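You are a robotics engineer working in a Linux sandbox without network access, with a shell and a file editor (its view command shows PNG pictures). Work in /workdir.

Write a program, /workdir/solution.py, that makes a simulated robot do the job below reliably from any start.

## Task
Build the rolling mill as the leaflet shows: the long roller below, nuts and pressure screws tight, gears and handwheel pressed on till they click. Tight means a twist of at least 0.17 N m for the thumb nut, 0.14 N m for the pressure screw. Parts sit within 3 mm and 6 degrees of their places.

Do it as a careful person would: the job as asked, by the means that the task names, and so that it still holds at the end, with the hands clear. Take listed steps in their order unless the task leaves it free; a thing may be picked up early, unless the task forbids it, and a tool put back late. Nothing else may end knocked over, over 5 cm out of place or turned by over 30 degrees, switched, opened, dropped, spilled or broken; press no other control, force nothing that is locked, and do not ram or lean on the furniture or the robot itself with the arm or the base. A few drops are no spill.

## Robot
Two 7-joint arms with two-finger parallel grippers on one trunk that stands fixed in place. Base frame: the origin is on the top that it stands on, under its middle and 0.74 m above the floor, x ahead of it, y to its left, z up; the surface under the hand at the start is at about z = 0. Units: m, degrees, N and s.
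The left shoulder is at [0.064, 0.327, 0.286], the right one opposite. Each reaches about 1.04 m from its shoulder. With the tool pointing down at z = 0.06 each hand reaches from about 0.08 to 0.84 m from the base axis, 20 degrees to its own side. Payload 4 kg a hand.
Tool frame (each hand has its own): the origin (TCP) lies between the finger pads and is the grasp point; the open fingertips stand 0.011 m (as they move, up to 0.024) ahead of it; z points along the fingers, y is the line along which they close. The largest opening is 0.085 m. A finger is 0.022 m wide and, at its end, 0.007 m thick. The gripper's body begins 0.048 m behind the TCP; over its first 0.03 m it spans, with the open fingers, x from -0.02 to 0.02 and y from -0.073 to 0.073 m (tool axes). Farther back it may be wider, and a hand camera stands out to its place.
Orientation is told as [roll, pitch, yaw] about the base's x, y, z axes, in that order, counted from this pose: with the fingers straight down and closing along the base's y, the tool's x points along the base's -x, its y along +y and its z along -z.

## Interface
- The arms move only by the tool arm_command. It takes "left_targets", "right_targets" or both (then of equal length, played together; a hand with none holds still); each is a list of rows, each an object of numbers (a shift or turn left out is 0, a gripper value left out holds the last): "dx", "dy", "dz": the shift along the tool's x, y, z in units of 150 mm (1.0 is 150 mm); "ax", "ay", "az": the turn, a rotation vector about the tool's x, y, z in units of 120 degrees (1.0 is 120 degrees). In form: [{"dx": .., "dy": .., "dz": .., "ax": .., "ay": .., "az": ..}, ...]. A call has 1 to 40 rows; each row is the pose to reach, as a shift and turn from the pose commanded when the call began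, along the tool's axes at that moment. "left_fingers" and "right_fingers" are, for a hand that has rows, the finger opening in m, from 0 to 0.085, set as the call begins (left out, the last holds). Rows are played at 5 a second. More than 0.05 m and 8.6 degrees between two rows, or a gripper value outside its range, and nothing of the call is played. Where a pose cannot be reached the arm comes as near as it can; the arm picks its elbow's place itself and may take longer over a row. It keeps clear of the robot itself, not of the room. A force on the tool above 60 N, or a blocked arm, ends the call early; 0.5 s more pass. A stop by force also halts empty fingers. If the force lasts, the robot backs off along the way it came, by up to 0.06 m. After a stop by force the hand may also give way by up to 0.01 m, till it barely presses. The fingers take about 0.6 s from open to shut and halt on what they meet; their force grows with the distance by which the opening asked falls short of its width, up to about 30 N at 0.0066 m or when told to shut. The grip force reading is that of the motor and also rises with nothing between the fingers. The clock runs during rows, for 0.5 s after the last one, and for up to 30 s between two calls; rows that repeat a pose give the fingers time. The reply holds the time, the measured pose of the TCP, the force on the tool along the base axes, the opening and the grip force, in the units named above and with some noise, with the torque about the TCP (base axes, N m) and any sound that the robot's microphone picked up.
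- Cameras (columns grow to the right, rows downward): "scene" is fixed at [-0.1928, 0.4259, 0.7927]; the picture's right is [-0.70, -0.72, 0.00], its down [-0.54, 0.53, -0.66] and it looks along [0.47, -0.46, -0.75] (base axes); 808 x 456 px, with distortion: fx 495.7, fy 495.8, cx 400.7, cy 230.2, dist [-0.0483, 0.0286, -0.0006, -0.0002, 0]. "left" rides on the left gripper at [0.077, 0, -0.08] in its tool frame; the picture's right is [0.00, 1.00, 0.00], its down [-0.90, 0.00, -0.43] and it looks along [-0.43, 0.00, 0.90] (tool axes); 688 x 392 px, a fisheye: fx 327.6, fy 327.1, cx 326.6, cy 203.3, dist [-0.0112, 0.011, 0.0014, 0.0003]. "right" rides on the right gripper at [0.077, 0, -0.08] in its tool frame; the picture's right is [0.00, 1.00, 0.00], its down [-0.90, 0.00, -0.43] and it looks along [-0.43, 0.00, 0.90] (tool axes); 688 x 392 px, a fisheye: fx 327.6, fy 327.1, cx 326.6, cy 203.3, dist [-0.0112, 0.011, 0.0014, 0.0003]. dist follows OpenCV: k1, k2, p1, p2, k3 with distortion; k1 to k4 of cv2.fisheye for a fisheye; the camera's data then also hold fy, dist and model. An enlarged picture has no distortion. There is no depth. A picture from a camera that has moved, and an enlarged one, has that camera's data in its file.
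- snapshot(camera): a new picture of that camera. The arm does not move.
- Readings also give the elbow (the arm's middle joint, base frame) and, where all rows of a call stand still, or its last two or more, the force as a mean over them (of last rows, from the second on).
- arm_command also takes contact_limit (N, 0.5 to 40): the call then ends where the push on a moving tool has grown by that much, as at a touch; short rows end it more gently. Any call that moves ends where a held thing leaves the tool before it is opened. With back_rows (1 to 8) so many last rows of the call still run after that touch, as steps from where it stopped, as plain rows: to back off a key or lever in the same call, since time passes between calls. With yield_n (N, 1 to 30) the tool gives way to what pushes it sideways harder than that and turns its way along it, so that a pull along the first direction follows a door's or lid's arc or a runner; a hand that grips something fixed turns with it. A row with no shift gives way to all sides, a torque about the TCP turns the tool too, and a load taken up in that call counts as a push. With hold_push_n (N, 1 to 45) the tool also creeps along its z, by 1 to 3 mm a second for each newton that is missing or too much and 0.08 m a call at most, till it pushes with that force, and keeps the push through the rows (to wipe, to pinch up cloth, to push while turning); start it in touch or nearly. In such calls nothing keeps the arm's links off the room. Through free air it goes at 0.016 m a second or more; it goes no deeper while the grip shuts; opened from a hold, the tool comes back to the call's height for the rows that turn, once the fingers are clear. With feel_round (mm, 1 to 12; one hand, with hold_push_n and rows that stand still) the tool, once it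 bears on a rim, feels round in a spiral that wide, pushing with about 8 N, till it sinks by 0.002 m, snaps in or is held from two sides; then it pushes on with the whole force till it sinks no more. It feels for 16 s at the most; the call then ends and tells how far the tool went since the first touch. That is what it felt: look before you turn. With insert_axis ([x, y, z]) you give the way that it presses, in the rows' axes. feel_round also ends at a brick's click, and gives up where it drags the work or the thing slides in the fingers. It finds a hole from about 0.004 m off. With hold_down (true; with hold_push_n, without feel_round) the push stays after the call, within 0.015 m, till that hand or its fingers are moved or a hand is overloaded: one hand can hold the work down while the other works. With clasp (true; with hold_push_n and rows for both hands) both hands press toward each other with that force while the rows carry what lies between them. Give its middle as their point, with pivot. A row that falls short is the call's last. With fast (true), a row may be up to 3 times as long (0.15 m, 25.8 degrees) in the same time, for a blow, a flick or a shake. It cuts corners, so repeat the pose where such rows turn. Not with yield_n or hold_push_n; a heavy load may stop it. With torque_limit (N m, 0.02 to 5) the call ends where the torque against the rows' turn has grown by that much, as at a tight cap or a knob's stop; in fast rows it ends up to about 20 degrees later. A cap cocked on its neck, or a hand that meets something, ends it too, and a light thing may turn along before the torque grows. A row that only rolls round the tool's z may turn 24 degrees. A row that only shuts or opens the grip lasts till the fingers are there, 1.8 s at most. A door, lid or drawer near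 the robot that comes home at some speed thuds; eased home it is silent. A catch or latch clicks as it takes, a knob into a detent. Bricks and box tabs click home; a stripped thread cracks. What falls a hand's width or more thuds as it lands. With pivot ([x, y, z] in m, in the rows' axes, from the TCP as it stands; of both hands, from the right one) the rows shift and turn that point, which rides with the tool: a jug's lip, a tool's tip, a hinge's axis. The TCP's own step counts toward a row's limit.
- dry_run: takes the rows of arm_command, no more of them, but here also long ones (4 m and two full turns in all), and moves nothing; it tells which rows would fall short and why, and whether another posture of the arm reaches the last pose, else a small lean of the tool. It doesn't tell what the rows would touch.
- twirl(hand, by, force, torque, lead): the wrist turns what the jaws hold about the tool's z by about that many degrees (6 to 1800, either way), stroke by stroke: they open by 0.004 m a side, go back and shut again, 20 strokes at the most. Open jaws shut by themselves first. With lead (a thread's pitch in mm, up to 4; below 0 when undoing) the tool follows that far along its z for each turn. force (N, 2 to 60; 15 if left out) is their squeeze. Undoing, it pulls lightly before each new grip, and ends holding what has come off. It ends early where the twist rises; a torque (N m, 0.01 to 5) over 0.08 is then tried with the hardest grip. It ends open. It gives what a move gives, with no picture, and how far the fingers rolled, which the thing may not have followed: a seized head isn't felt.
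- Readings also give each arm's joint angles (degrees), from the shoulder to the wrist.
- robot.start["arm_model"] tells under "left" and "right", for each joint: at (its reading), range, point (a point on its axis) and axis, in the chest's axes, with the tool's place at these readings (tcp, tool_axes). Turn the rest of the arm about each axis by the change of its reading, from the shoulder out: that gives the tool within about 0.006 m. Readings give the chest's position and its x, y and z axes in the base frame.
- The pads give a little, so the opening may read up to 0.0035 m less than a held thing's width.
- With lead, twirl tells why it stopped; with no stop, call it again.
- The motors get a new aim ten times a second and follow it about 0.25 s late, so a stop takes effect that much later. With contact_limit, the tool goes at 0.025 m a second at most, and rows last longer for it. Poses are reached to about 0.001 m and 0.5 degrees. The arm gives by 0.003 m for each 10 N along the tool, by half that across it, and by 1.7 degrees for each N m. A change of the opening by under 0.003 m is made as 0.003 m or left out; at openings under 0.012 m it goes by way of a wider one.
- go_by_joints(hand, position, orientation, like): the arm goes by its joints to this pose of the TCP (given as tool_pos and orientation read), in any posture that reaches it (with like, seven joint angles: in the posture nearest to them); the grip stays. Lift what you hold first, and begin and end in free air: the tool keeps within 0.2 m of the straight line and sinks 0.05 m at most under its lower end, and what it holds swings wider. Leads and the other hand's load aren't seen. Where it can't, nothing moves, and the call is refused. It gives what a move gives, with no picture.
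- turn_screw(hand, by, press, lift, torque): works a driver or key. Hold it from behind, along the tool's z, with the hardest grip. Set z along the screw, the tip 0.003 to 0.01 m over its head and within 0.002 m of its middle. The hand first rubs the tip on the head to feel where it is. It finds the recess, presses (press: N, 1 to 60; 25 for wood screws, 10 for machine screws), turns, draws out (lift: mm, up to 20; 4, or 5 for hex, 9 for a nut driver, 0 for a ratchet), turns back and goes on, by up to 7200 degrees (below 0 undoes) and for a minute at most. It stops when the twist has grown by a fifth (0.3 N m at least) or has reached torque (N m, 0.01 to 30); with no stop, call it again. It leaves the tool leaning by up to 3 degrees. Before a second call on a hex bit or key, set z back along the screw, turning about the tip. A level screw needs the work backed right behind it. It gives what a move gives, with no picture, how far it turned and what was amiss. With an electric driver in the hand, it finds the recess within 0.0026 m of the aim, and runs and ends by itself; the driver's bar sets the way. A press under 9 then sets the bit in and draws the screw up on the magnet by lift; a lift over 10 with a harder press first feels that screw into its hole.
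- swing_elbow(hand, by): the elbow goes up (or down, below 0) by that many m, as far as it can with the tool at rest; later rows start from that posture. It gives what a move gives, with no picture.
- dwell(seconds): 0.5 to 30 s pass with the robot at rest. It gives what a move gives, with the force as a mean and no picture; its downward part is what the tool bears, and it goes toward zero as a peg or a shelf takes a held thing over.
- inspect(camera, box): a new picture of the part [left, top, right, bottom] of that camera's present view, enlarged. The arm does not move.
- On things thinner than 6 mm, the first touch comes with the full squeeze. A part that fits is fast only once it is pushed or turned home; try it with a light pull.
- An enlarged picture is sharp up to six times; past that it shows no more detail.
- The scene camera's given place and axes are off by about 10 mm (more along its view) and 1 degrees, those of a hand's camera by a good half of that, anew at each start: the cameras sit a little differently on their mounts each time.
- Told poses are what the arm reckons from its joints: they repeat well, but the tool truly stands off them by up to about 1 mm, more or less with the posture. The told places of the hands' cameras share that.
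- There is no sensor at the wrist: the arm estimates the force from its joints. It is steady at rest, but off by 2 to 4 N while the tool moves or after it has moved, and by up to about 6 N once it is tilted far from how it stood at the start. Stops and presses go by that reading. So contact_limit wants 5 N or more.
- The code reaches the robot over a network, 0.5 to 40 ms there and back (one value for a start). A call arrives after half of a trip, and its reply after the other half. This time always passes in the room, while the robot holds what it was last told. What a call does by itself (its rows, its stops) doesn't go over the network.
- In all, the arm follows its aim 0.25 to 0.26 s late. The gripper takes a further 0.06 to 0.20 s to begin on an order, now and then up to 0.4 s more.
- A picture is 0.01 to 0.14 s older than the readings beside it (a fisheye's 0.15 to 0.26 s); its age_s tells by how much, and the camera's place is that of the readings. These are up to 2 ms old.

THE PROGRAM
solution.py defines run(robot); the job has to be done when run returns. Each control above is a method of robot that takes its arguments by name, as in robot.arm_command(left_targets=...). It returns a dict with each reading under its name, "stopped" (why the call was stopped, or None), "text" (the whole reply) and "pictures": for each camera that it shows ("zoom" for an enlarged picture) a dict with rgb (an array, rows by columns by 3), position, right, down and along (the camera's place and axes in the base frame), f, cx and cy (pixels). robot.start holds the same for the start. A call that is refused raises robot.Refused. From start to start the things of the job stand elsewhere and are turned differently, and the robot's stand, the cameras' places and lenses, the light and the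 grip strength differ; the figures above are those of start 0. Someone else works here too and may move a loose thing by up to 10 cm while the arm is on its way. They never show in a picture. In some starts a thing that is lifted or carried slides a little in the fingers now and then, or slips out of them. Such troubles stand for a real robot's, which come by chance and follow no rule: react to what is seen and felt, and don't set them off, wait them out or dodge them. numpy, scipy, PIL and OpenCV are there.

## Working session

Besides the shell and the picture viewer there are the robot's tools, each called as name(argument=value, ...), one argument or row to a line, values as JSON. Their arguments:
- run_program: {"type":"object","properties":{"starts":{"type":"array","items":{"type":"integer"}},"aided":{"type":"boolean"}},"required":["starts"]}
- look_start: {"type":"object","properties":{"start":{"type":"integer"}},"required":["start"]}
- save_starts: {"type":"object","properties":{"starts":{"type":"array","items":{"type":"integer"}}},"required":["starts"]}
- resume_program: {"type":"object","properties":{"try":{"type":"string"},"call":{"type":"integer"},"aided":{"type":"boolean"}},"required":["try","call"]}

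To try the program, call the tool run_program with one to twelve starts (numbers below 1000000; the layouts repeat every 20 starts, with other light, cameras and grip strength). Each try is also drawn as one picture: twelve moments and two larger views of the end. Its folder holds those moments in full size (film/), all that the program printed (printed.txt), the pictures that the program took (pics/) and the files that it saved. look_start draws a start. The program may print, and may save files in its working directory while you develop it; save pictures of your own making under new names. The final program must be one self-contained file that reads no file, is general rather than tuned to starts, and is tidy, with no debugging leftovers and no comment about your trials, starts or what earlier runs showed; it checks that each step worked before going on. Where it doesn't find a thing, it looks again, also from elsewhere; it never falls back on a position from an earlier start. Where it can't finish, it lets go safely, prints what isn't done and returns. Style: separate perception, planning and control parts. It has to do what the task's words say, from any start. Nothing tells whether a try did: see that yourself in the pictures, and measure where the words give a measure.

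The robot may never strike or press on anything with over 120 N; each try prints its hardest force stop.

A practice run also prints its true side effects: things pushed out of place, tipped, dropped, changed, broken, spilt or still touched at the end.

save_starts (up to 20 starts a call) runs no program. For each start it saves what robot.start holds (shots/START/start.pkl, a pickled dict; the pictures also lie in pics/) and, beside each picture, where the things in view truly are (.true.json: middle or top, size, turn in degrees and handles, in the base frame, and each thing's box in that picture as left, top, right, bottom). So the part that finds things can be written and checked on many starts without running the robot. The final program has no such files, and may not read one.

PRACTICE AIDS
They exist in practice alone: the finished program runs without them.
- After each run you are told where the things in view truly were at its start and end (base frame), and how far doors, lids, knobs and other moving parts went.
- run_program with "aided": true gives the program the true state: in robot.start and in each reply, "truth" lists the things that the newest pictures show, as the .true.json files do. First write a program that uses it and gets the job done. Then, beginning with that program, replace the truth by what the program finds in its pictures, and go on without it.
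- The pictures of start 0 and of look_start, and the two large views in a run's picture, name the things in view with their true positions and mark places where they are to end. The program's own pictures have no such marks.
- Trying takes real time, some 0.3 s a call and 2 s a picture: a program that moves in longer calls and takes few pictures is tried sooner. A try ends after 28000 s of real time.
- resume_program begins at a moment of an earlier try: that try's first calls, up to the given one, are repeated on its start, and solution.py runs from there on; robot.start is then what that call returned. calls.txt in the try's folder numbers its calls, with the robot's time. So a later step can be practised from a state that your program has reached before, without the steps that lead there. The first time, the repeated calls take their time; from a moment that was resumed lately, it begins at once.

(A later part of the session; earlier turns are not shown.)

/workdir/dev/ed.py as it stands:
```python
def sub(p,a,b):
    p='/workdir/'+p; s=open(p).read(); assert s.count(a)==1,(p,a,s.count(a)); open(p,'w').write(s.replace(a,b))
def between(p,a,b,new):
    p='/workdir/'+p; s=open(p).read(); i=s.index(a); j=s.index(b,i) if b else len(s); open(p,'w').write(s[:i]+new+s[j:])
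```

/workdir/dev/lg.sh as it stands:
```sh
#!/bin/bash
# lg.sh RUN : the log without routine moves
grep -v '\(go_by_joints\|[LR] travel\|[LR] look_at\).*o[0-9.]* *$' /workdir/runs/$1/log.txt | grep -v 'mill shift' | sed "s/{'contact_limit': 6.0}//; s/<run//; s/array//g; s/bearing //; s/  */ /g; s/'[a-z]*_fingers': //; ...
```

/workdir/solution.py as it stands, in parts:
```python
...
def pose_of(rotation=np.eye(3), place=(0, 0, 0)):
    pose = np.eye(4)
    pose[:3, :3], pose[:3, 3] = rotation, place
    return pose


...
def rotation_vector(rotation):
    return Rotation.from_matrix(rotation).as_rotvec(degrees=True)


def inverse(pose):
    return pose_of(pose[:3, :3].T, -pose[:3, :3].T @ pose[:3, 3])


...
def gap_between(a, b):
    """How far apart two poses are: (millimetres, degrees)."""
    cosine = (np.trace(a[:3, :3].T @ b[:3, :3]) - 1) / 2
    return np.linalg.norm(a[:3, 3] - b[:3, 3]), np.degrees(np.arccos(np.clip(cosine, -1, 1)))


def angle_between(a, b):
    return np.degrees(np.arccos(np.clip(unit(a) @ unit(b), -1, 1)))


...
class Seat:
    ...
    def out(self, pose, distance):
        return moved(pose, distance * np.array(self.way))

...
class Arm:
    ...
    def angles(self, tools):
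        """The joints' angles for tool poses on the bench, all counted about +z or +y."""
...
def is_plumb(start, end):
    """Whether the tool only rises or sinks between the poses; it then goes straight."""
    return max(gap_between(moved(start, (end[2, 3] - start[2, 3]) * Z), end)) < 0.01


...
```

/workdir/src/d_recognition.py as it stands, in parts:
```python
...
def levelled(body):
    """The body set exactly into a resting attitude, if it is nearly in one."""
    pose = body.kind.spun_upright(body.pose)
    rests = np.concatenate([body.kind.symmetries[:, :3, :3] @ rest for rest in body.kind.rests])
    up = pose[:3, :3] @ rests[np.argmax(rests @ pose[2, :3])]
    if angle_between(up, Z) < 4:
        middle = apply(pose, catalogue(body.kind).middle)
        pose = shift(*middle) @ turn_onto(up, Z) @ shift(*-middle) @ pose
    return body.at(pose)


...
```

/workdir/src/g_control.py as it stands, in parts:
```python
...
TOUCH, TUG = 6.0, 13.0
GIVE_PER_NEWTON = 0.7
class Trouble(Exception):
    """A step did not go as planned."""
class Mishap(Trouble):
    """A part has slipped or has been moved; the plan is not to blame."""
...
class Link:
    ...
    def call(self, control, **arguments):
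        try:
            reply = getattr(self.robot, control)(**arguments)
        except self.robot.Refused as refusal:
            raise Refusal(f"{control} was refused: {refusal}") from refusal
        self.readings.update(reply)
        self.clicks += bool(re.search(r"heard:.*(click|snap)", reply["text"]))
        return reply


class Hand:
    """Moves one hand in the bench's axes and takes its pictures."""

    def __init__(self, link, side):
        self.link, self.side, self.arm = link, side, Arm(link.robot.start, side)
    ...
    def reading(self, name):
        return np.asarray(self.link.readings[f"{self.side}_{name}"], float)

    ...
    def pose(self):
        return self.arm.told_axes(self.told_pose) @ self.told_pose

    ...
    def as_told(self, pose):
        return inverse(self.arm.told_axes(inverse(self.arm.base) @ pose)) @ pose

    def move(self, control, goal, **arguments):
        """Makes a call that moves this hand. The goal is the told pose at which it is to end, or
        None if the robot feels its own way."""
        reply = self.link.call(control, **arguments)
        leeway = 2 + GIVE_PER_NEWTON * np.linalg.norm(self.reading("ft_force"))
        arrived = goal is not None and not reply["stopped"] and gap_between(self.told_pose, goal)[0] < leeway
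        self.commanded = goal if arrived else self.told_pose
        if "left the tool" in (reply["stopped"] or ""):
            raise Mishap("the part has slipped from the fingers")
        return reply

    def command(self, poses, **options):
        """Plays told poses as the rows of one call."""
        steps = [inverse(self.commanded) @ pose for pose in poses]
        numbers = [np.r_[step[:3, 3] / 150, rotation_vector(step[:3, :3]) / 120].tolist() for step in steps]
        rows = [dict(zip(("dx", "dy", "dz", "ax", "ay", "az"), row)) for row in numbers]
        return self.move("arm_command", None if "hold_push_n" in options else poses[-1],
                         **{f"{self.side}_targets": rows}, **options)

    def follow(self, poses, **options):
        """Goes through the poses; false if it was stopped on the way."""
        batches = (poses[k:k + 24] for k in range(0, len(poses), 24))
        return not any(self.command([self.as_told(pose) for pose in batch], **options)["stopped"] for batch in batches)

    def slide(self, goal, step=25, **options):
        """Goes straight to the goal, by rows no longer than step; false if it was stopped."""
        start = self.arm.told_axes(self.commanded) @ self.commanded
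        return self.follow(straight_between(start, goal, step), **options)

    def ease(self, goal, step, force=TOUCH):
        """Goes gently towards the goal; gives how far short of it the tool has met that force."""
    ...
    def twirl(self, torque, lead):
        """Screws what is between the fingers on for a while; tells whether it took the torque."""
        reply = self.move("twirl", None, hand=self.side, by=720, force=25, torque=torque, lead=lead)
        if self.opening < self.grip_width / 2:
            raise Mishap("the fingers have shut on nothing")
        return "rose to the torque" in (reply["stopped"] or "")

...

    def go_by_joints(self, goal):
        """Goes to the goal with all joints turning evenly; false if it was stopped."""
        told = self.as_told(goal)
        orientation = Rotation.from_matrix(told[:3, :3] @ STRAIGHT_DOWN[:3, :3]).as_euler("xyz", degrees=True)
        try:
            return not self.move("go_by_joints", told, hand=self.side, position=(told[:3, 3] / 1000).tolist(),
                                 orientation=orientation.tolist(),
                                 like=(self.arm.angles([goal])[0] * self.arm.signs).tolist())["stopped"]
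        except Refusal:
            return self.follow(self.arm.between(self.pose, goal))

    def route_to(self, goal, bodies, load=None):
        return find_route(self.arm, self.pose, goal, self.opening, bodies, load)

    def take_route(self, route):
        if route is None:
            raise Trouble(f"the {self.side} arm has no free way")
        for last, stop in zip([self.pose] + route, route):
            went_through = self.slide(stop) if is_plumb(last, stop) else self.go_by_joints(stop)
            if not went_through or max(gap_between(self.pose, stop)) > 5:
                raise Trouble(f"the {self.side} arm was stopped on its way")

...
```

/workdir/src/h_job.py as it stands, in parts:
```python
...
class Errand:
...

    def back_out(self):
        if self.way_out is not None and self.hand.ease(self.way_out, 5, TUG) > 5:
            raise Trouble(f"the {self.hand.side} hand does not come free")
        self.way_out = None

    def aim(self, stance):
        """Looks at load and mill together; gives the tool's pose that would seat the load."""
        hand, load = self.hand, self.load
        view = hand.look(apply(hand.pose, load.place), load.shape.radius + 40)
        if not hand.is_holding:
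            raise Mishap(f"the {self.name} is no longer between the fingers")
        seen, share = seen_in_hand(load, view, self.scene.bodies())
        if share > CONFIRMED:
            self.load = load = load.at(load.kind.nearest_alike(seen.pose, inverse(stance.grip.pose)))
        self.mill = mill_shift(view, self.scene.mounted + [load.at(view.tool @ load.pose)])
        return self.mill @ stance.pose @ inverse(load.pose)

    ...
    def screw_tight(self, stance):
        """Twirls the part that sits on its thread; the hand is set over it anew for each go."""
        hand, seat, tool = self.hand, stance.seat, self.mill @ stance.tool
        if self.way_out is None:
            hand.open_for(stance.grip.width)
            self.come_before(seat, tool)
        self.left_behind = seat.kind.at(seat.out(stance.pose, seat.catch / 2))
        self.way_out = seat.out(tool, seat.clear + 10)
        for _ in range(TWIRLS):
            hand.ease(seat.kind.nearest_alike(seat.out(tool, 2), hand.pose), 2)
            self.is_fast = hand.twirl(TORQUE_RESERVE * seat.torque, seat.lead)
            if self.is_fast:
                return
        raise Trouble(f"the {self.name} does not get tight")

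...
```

resume_program(
  try="024_start8",
  call=358,
)

```text
start 8: the program ran to its end; ended at 2454 s after 452 calls; force stops 0; side effects: none; picture: runs/025_start8/film.png
truly, at the start (base frame, m): short bearing block middle [0.198, 0.038, 0.019], turned -26.0 degrees; tall bearing block middle [0.2, -0.037, 0.027], turned -132.0 degrees; short bearing block middle [0.23, 0.172, 0.019], turned -90.0 degrees; short bearing block middle [0.291, 0.228, 0.019], turned -127.0 degrees; tall bearing block middle [0.368, 0.225, 0.027], turned 72.0 degrees; short bearing block middle [0.292, 0.172, 0.019], turned -90.0 degrees; long roller middle [0.38, 0.108, 0.027], turned 180.0 degrees; short roller middle [0.4, -0.304, 0.027], turned 180.0 degrees; top bridge middle [0.323, -0.298, 0.027], turned -90.0 degrees; brass gear middle [0.245, -0.274, 0.027], turned 180.0 degrees; black gear middle [0.245, -0.329, 0.027], turned 180.0 degrees; handwheel middle [0.245, -0.39, 0.05], turned 180.0 degrees; thumb nut middle [0.129, 0.027, 0.008], turned 18.0 degrees; pressure screw middle [0.15, 0.128, 0.011], turned -24.0 degrees; thumb nut middle [0.155, -0.328, 0.008], turned -91.0 degrees; pressure screw middle [0.257, -0.19, 0.023], turned 12.0 degrees
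truly, at the end (base frame, m): short bearing block middle [0.325, -0.139, 0.053], turned -90.0 degrees; tall bearing block middle [0.325, -0.139, 0.075], turned -90.0 degrees; short bearing block middle [0.325, -0.139, 0.098], turned -90.0 degrees; short bearing block middle [0.325, -0.054, 0.053], turned 90.0 degrees; tall bearing block middle [0.325, -0.054, 0.075], turned 90.0 degrees; short bearing block middle [0.325, -0.054, 0.098], turned 90.0 degrees; long roller middle [0.325, -0.11, 0.06], turned 180.0 degrees; short roller middle [0.325, -0.102, 0.09], turned -180.0 degrees; top bridge middle [0.325, -0.096, 0.115], turned -90.0 degrees; brass gear middle [0.325, -0.156, 0.06], turned 1.0 degrees; black gear middle [0.325, -0.156, 0.09], turned 168.0 degrees; handwheel middle [0.325, -0.171, 0.06], turned 166.0 degrees; thumb nut middle [0.348, -0.139, 0.126], turned -54.0 degrees; pressure screw middle [0.325, -0.138, 0.133], turned 92.0 degrees; thumb nut middle [0.302, -0.055, 0.126], turned 26.0 degrees; pressure screw middle [0.325, -0.054, 0.133], turned 146.0 degrees
Trouble: test: twirl broken off.
Trouble: the pressure screw does not lie as it did.
Trouble: test: twirl broken off.
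Trouble: arm_command was refused: row 1 steps farther than a row can; nothing moved.
Trouble: test: gear left.
The rolling mill is built.
```

```bash
cd /workdir; dev/lg.sh 025_start8 190 | grep -v 'in hand\|pick_up\|look_closely' | sed "s/{.by.: 720, .force.: 25,//" | cut -c1-165 | head -100
```

```text
CHECKPOINT 9 call 358 cpu 1 04:32:41
PLAN thumb nut 5s -> free place c1.4 w24 lean 14/14 drop 1 from [-196. 126. 0.] grip [ 2.59 0. 29.62]
followed thumb nut 2 ('0.80', ([ 0.03, -0.51, 1.18]), ([-0., -0., -0.]))
 #375 823s R ease<put<_put2 at [-94.11 159.8 42.62] F[ 2. 0. -1.] o24.8 
 #376 825s R set_opening<open_for<release {0.0319} at [-94.11 159.81 42.62] F[ 1. 0. -1.] o31.6 
 #377 827s R ease<back_out<withdraw {'contact_limit': 13.0} at [-94.44 159.82 91.92] F[ 1. -0. -1.] o31.6 j7 -45.8 
followed thumb nut 2 ('0.76', ([ 0.15, -0.11, 0.66]), ([0., 0., 0.]))
PLAN thumb nut 1s -> thumb nut c0.6 w24 lean 0/0 drop 0 from [-100. 160. 12.] grip [-0. 0. 29.96]
followed thumb nut 2 ('0.81', ([-1.16, -0.75, -0.4 ]), ([-5.01, 4.44, 0. ]))
 #399 868s R ease<put<_put2 at [ 27.61 -42.08 167.69] F[ 1. -1. -1.] o24.8 
 #402 871s R ease<feed<put at [ 26.82 -41.88 159.89] F[ 1. -0. 0.] o24.8 STOP10 the force on the tool 
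 #403 873s R ease<feed<put at [ 27.02 -41.97 159.4 ] F[ 1. -1. -0.] o24.8 STOP4 the force on the tool 
 #404 879s R feel_for_hole<feed<put {'hold_push_n': 8, 'feel_round': 3} at [ 26.52 -41.98 154.1 ] F[ 1. -1. 0.] o24.4 STOP5 it sank and bears agai
 #405 880s R ease<feed<put at [ 26.32 -41.68 155.89] F[ 2. -0. -0.] o24.4 
 #406 882s R put<_put2 at [ 26.52 -41.78 154.29] F[2. 0. 0.] o24.4 
 #407 883s R set_opening<open_for<release {0.0319} at [ 26.52 -41.78 154.19] F[ 2. 0. -0.] o31.6 
 #408 884s R ease<screw_tight at [ 22.33 -41.65 151.14] F[ 2. 1. -1.] o31.6 j7 -32.8 
 #409 936s R twirl<_twirl<screw_tight  'torque': 0.255, 'lead': 1.0} at [ 22.63 -42.37 147.93] F[ 1. -0. -0.] o37.2 j7 -171.2 fingers rolled: 720.0 / strokes: 5
 #410 937s R ease<screw_tight at [ 23.13 -42.06 152.04] F[1. 0. 0.] o37.2 j7 -168.7 
 #411 998s R twirl<_twirl<screw_tight  'torque': 0.255, 'lead': 1.0} at [ 22.23 -42.45 148.94] F[ 2. 1. -1.] o37.6 j7 -170.9 fingers rolled: 720.0 / strokes: 5
 #412 998s R ease<screw_tight at [ 22.43 -41.25 151.63] F[ 2. -0. -1.] o37.6 j7 -169.1 
 #413 1059s R twirl<_twirl<screw_tight  'torque': 0.255, 'lead': 1.0} at [ 21.63 -42.66 148.23] F[ 2. -1. -0.] o37.6 j7 -171.6 fingers rolled: 720.0 / strokes: 5
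 #414 1060s R ease<screw_tight at [ 23.33 -41.45 152.33] F[ 2. -1. -0.] o37.6 j7 -168.8 
 #415 1085s R twirl<_twirl<screw_tight  'torque': 0.255, 'lead': 1.0} at [ 23.23 -42.46 151.63] F[ 2. 1. -0.] o37.6 j7 -24.5 STOP the twist at the wrist rose to the 
 #416 1087s R ease<back_out<withdraw {'contact_limit': 13.0} at [ 23.1 -42.02 185.92] F[ 1. 0. -0.] o37.6 j7 -26.0 
followed thumb nut 2 ('0.76', ([ 0.15, -0.29, 0.25]), ([0., 0., 0.]))
CHECKPOINT 10 call 421 cpu 12 04:37:15
PLAN thumb nut 8s -> free place c12.8 w24 lean 29/30 drop 1 from [-170. -229. 0.] grip [-1. 0. 30.62]
followed thumb nut 2 ('0.79', ([0.07, 0.02, 0.95]), ([-0., 0., -0.]))
 #439 1143s L ease<put<_put2 at [-166.13 -48.47 27.41] F[ 1. -1. -0.] o24.8 
 #440 1145s L set_opening<open_for<release {0.0319} at [-166.13 -48.37 27.21] F[ 1. -1. -0.] o32.4 
 #441 1147s L ease<back_out<withdraw {'contact_limit': 13.0} at [-165.73 -48.27 76.72] F[ 1. -1. -3.] o32.4 j7 -30.7 
followed thumb nut 2 ('0.78', ([0.13, 0.05, 1.16]), ([-0., -0., 0.]))
PLAN thumb nut 3s -> thumb nut c0.7 w24 lean 0/0 drop 0 from [-180. -40. 0.] grip [-0. 0. 29.96]
followed thumb nut 2 ('0.84', ([-0.64, 0.38, 1.54]), ([-0., 0., -0.]))
 #463 1194s L ease<put<_put2 at [-22.31 42.58 167.72] F[ 0. -1. -1.] o24.8 
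 #466 1197s L ease<feed<put at [-22.11 42.08 157.12] F[ 0. -2. -1.] o24.8 
 #467 1198s L put<_put2 at [-22.42 41.98 156.52] F[ 0. -2. -0.] o24.8 STOP4 the force on the tool 
 #468 1200s L set_opening<open_for<release {0.0319} at [-22.42 41.98 156.52] F[ 0. -1. -0.] o31.6 
 #469 1201s L ease<screw_tight at [-21.93 41.68 151.92] F[-0. -1. -1.] o31.6 j7 -56.9 
 #470 1251s L twirl<_twirl<screw_tight  'torque': 0.255, 'lead': 1.0} at [-23.24 41.77 149.82] F[ 0. -0. -1.] o36.4 j7 93.4 fingers rolled: 720.0 / strokes: 5
PRINT Trouble: test: twirl broken off.
 #471 1257s L ease<back_out<withdraw {'contact_limit': 13.0} at [-23.33 41.68 173.62] F[ 0. -0. -2.] o36.4 j7 -6.6 
 #472 1260s L ease<back_out<withdraw {'contact_limit': 13.0} at [-23.02 42.28 186.33] F[-0. -1. -2.] o36.4 j7 -58.2 
followed thumb nut 2 ('0.83', ([0.11, 0.54, 1.32]), ([0., 0., 0.]))
PLAN thumb nut 0s -> thumb nut c0.6 w24 lean 0/0 drop 0 from [-23. 42. 124.] grip [-0. 0. 29.96]
 #478 1273s L set_opening<open_for<screw_tight {0.0319} at [-25.54 99.3 255.62] F[ 1. -2. -2.] o31.6 j7 104.8 
 #480 1286s L ease<screw_tight at [-22.93 42.08 151.03] F[ 1. -0. -1.] o31.6 j7 -71.7 
 #481 1335s L twirl<_twirl<screw_tight  'torque': 0.255, 'lead': 1.0} at [-23.44 41.37 150.22] F[ 0. -1. -0.] o37.6 j7 81.2 fingers rolled: 720.0 / strokes: 5
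 #482 1336s L ease<screw_tight at [-23.83 41.78 151.53] F[ 0. -1. -1.] o37.6 j7 81.5 
 #483 1396s L twirl<_twirl<screw_tight  'torque': 0.255, 'lead': 1.0} at [-22.84 41.67 150.32] F[ 1. -1. -0.] o37.6 j7 81.8 fingers rolled: 720.0 / strokes: 6
 #484 1397s L ease<screw_tight at [-22.73 41.78 151.43] F[ 1. -2. -2.] o37.6 j7 82.2 
 #485 1411s L twirl<_twirl<screw_tight  'torque': 0.255, 'lead': 1.0} at [-23.03 42.18 151.43] F[ 1. -1. -2.] o37.6 j7 56.6 STOP the twist at the wrist rose to the t
 #486 1416s L ease<back_out<withdraw {'contact_limit': 13.0} at [-22.92 42.48 178.33] F[ 0. -0. -2.] o37.6 j7 -41.7 
 #487 1418s L ease<back_out<withdraw {'contact_limit': 13.0} at [-23.42 41.88 186.43] F[ 1. -0. -2.] o37.6 j7 -72.0 
followed thumb nut 2 ('0.82', ([-0.02, 0.35, 0.57]), ([0., 0., 0.]))
CHECKPOINT 11 call 492 cpu 32 04:40:44
PLAN pressure screw 4s -> free place c1.0 w30 lean 0/0 drop 1 from [-68. -92. 22.] grip [20.77 0. 22.12]
followed pressure screw 2 None
PRINT Trouble: the pressure screw does not lie as it did.
followed brass gear 3 ('0.76', ([ 0.33, 0.51, -0.36]), ([ 2.79, -0. , -0.36]))
followed black gear 3 ('0.72', ([ 1.62, 0.54, -1.09]), ([-1.31, 0. , 0.85]))
found 2s 3 views; of {'pressure screw': 1} [('pressur', [-69.0, -87.0, 23.0], 75, 0.72)]
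PLAN pressure screw 4s -> free place c0.3 w30 lean 0/0 drop 1 from [-175. 226. 10.] grip [20.77 0. 22.12]
followed pressure screw 2 ('0.74', ([-0.3 , 0.15, 0.63]), ([-0.07, 0.02, -0.26]))
 #525 1514s R ease<put<_put2 at [-65.09 204.84 45.32] F[ 1. -1. -1.] o30.0 
 #526 1516s R set_opening<open_for<release {0.0375} at [-65.19 204.74 45.22] F[ 1. -1. 0.] o37.6 
 #527 1518s R ease<back_out<withdraw {'contact_limit': 13.0} at [-65.43 204.56 94.81] F[ 2. 0. -2.] o37.6 j7 69.3 
followed pressure screw 2 ('0.68', ([1.03, 1.49, 0.78]), ([-0.48, 0.45, 2.45]))
PLAN pressure screw 6s -> cup c3.5 w30 lean 30/44 drop 1 from [-79. 221. 22.] grip [15.2 0. 31.76]
followed pressure screw 2 ('0.64', ([0.34, 0.19, 0.32]), ([-0.04, 0.04, 0.2 ]))
 #549 1573s R ease<put<_put2 at [-109.29 41.44 94.92] F[ 1. -2. -2.] o29.2 
 #552 1578s R ease<feed<put at [-108.68 42.34 74.03] F[ 1. 0. -3.] o29.2 
 #553 1580s R set_opening<open_for<release {0.0375} at [-108.99 40.54 73.93] F[ 0. -1. -1.] o37.6 
 #554 1582s R ease<back_out<withdraw {'contact_limit': 13.0} at [-109.21 40.95 115.62] F[ 0. -1. -2.] o37.6 j7 11.0 
followed pressure screw 2 ('0.75', ([-0.78, 0.21, 0.64]), ([0.06, 0.43, 0. ]))
PLAN pressure screw 2s -> pressure screw c0.1 w30 lean 0/0 drop 0 from [-109. 28. 40.] grip [-0. 0. 38.05]
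followed pressure screw 2 ('0.78', ([ 0.13, -0.04, 1.59]), ([-0.01, -0.26, -0. ]))
 #576 1628s L ease<put<_put2 at [ 0.79 -41.35 194.43] F[-0. -0. -1.] o30.0 
 #579 1632s L ease<feed<put at [ 0.49 -41.55 179.24] F[ 0. -0. -1.] o30.0 
 #580 1634s L put<_put2 at [ 0.49 -41.55 179.24] F[0. 0. 2.] o30.0 
 #581 1635s L set_opening<open_for<release {0.0375} at [ 0.29 -41.55 177.54] F[ 0. -1. 0.] o38.0 
 #582 1636s L ease<screw_tight at [ 0.29 -41.55 173.64] F[-0. -0. -0.] o38.0 j7 -59.7 
 #583 1686s L twirl<_twirl<screw_tight  'torque': 0.21, 'lead': 1.25} at [ 0.28 -41.75 171.84] F[-0. -0. -1.] o44.4 j7 97.6 fingers rolled: 720.0 / strokes: 5
PRINT Trouble: test: twirl broken off.
 #584 1692s L ease<back_out<withdraw {'contact_limit': 13.0} at [ -1.01 -41.14 202.54] F[ 0. -1. -1.] o44.4 j7 175.0 left hand out of reach, approached as far as the
REFUSED arm_command was refused: row 1 steps farther than a row can; nothing moved
PRINT Trouble: arm_command was refused: row 1 steps farther than a row can; nothing moved.
followed pressure screw 2 ('0.66', ([ 0.28, -0.18, 2.16]), ([-0.5 , -0.88, 0. ]))
PLAN pressure screw 3s -> pressure screw c0.2 w30 lean 0/0 drop 0 from [ 0. -42. 139.] grip [-0. 0. 38.05]
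 #590 1710s L set_opening<open_for<screw_tight {0.0375} at [-68.43 -33.86 264.45] F[-1. 0. -1.] o37.6 j7 -26.9 
 #592 1719s L ease<screw_tight at [ 0.08 -41.75 173.03] F[ 1. 0. -0.] o37.6 j7 -74.5 
 #593 1769s L twirl<_twirl<screw_tight  'torque': 0.21, 'lead': 1.25} at [ 0.18 -41.65 171.93] F[ 0. -0. -0.] o44.8 j7 84.0 fingers rolled: 720.0 / strokes: 5
 #594 1770s L ease<screw_tight at [ 0.59 -41.65 173.03] F[ 1. -0. -0.] o44.8 j7 84.4 
 #595 1838s L twirl<_twirl<screw_tight  'torque': 0.21, 'lead': 1.25} at [ 0.19 -41.65 171.14] F[-0. -0. 1.] o44.4 j7 29.7 STOP the twist at the wrist rose to the to
 #596 1844s L ease<back_out<withdraw {'contact_limit': 13.0} at [ -0.2 -41.44 225.74] F[-0. -0. -1.] o44.4 j7 -72.4 
followed pressure screw 2 ('0.76', ([0.23, 0.5 , 0.58]), ([ 0.62, -0.28, -0. ]))
CHECKPOINT 12 call 601 cpu 70 04:45:42
PLAN pressure screw 3s -> free place c0.9 w30 lean 0/0 drop 1 from [-69. -87. 22.] grip [20.77 0. 22.12]
followed pressure screw 2 ('0.66', ([-0.49, -0.33, -0.56]), ([-0.06, -0. , -0.23]))
```

```bash
cd /workdir; dev/lg.sh 025_start8 190 | grep -v 'in hand\|pick_up\|look_closely' | sed -n '/CHECKPOINT 13/,/CHECKPOINT 14/p' | cut -c1-150 | head -50
cd dev; python - <<'E'
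from ed import *
G='src/g_control.py'; H='src/h_job.py'; D='src/d_recognition.py'
between(G,'    def move(self','    def slide(','''    def move(self, control, goal, **arguments):
        """Makes a call that moves this hand, and tells whether it got to the goal. That is a told
        pose, or None if the robot feels its own way."""
        stopped = self.link.call(control, **arguments)["stopped"]
        leeway = 2 + GIVE_PER_NEWTON * np.linalg.norm(self.reading("ft_force"))
        arrived = goal is not None and not stopped and max(gap_between(self.told_pose, goal)) < leeway
        self.commanded = goal if arrived else self.told_pose
        if self.link.stopped_by("left the tool"):
            raise Mishap("the part has slipped from the fingers")
        return arrived

    def command(self, poses, **options):
        """Plays told poses as the rows of one call."""
        steps = [inverse(self.commanded) @ pose for pose in poses]
        numbers = [np.r_[step[:3, 3] / 150, rotation_vector(step[:3, :3]) / 120].tolist() for step in steps]
        rows = [dict(zip(("dx", "dy", "dz", "ax", "ay", "az"), row)) for row in numbers]
        return self.move("arm_command", None if "hold_push_n" in options else poses[-1],
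                         **{f"{self.side}_targets": rows}, **options)

    def follow(self, poses, **options):
        """Goes through the poses; false if it was stopped on the way or fell short."""
        batches = (poses[k:k + 24] for k in range(0, len(poses), 24))
        return all(self.command([self.as_told(pose) for pose in batch], **options) for batch in batches)

''')
sub(G,'''        return reply


class Hand''','''        return reply

    def stopped_by(self, reason):
        return reason in (self.readings["stopped"] or "")


class Hand''')
sub(G,'reply = self.move("twirl"','self.move("twirl"')
sub(G,'return "rose to the torque" in (reply["stopped"] or "")','return self.link.stopped_by("rose to the torque")')
between(G,'    def go_by_joints(','    def route_to(','''    def go_by_joints(self, goal):
        """Goes to the goal with all joints turning evenly."""
        told = self.as_told(goal)
        orientation = Rotation.from_matrix(told[:3, :3] @ STRAIGHT_DOWN[:3, :3]).as_euler("xyz", degrees=True)
        try:
            self.move("go_by_joints", told, hand=self.side, position=(told[:3, 3] / 1000).tolist(),
                      orientation=orientation.tolist(), like=(self.arm.angles([goal])[0] * self.arm.signs).tolist())
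        except Refusal:
            self.follow(self.arm.between(self.pose, goal))

''')
sub(G,'''            went_through = self.slide(stop) if is_plumb(last, stop) else self.go_by_joints(stop)
            if not went_through or max(gap_between(self.pose, stop)) > 5:''','''            go_to = self.slide if is_plumb(last, stop) else self.go_by_joints
            go_to(stop)
            if max(gap_between(self.pose, stop)) > 5:''')
between(H,'    def back_out(','    def aim(','''    def back_out(self):
        """Draws the hand straight out, and then unwinds it if it has been twirling."""
        hand, way_out = self.hand, self.way_out
        if way_out is None:
            return
        if hand.ease(pose_of(hand.pose[:3, :3], way_out[:3, 3]), 5, TUG) > 5:
            raise Trouble(f"the {hand.side} hand does not come free")
        self.way_out = None
        if gap_between(hand.pose, way_out)[1] > 20:
            hand.go_by_joints(way_out)

''')
sub(H,"self.way_out = seat.out(tool, seat.clear + 10)","self.way_out = seat.out(tool, seat.clear + 30)")
sub(D,"    if angle_between(up, Z) < 4:","    if angle_between(up, Z) < min(8, 250 / body.shape.radius):")
E
cd ..; python dev/build.py dev/spy.py; python -c "import ast;ast.parse(open('solution.py').read())"
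```

```text
CHECKPOINT 13 call 700 cpu 92 04:50:08
PLAN brass gear 6s -> brass gear c6.5 w30 lean 12/14 drop 0 from [ -80. -175. 28.] grip [ 8.5 0. 20.05]
followed brass gear 2 ('0.81', ([ 0.01, -0.56, -1.28]), ([-2.66, 0.01, 0.18]))
 #718 2271s L ease<put<_put2 at [ -0.3 -106.88 78.31] F[-0. -2. -1.] o29.2 
 #721 2277s L ease<feed<put at [ -0.07 -76.67 77.5 ] F[-1. -2. -4.] o29.2 
 #722 2278s L ease<feed<put at [ -0.37 -75.57 77.8 ] F[-0. -2. -4.] o29.2 
 #723 2279s L push_till_click<put<_put2 at [ -0.37 -74.57 77.7 ] F[-0. -4. -5.] o29.2 
 #724 2280s L push_till_click<put<_put2 at [ -0.47 -74.37 77.8 ] F[ 0. -6. -5.] o29.2 
 #726 2283s L set_opening<open_for<release {0.0375} at [ -0.27 -74.47 78. ] F[-1. -1. -1.] o37.6 
PRINT Trouble: test: gear left.
 #727 2286s L ease<back_out<withdraw {'contact_limit': 13.0} at [ -0.22 -125.58 78.31] F[ 0. 1. -0.] o37.6 j7 -157.3 
followed brass gear 2 ('0.84', ([-0.23, 0.76, 1.35]), ([ 1.32, 0. , -0.19]))
PLAN brass gear 5s -> brass gear c5.3 w30 lean 14/14 drop 0 from [ -0. -61. 59.] grip [-8.5 0. 20.05]
 #734 2301s L set_opening<open_for<push_home {0.014} at [ 9.94 -92.75 199.24] F[ 0. -0. -1.] o13.6 
 #736 2312s L ease<push_home at [ -0.2 -86.46 78.76] F[-0. -1. -1.] o13.6 
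 #737 2313s L push_till_click<push_home at [ 0.21 -84.66 78.66] F[-0. -2. -1.] o13.6 
 #738 2314s L push_till_click<push_home at [ -0.19 -84.26 78.96] F[ 0. -5. -1.] o13.6 
 #739 2315s L push_till_click<push_home at [ -0.69 -84.06 79.46] F[ 0. -8. -2.] o13.6 
 #740 2316s L push_till_click<push_home at [ -0.89 -83.67 79.67] F[ 2. -12. -2.] o13.6 
 #741 2317s L push_till_click<push_home at [ -0.79 -83.47 79.77] F[ 1. -14. -3.] o13.6 
 #742 2319s L push_till_click<push_home at [ -0.99 -83.07 80.17] F[ 3. -19. -4.] o13.6 
 #743 2320s L push_till_click<push_home at [ -0.69 -82.07 80.27] F[ 2. -20. -4.] o13.6 heard: snap
 #744 2321s L push_till_click<push_home at [ -0.39 -82.86 79.36] F[-1. -4. -0.] o13.6 
 #745 2323s L ease<back_out<withdraw {'contact_limit': 13.0} at [ -0.43 -125.97 78.27] F[ 0. 1. -0.] o13.6 
CHECKPOINT 14 call 745 cpu 107 04:51:11
```

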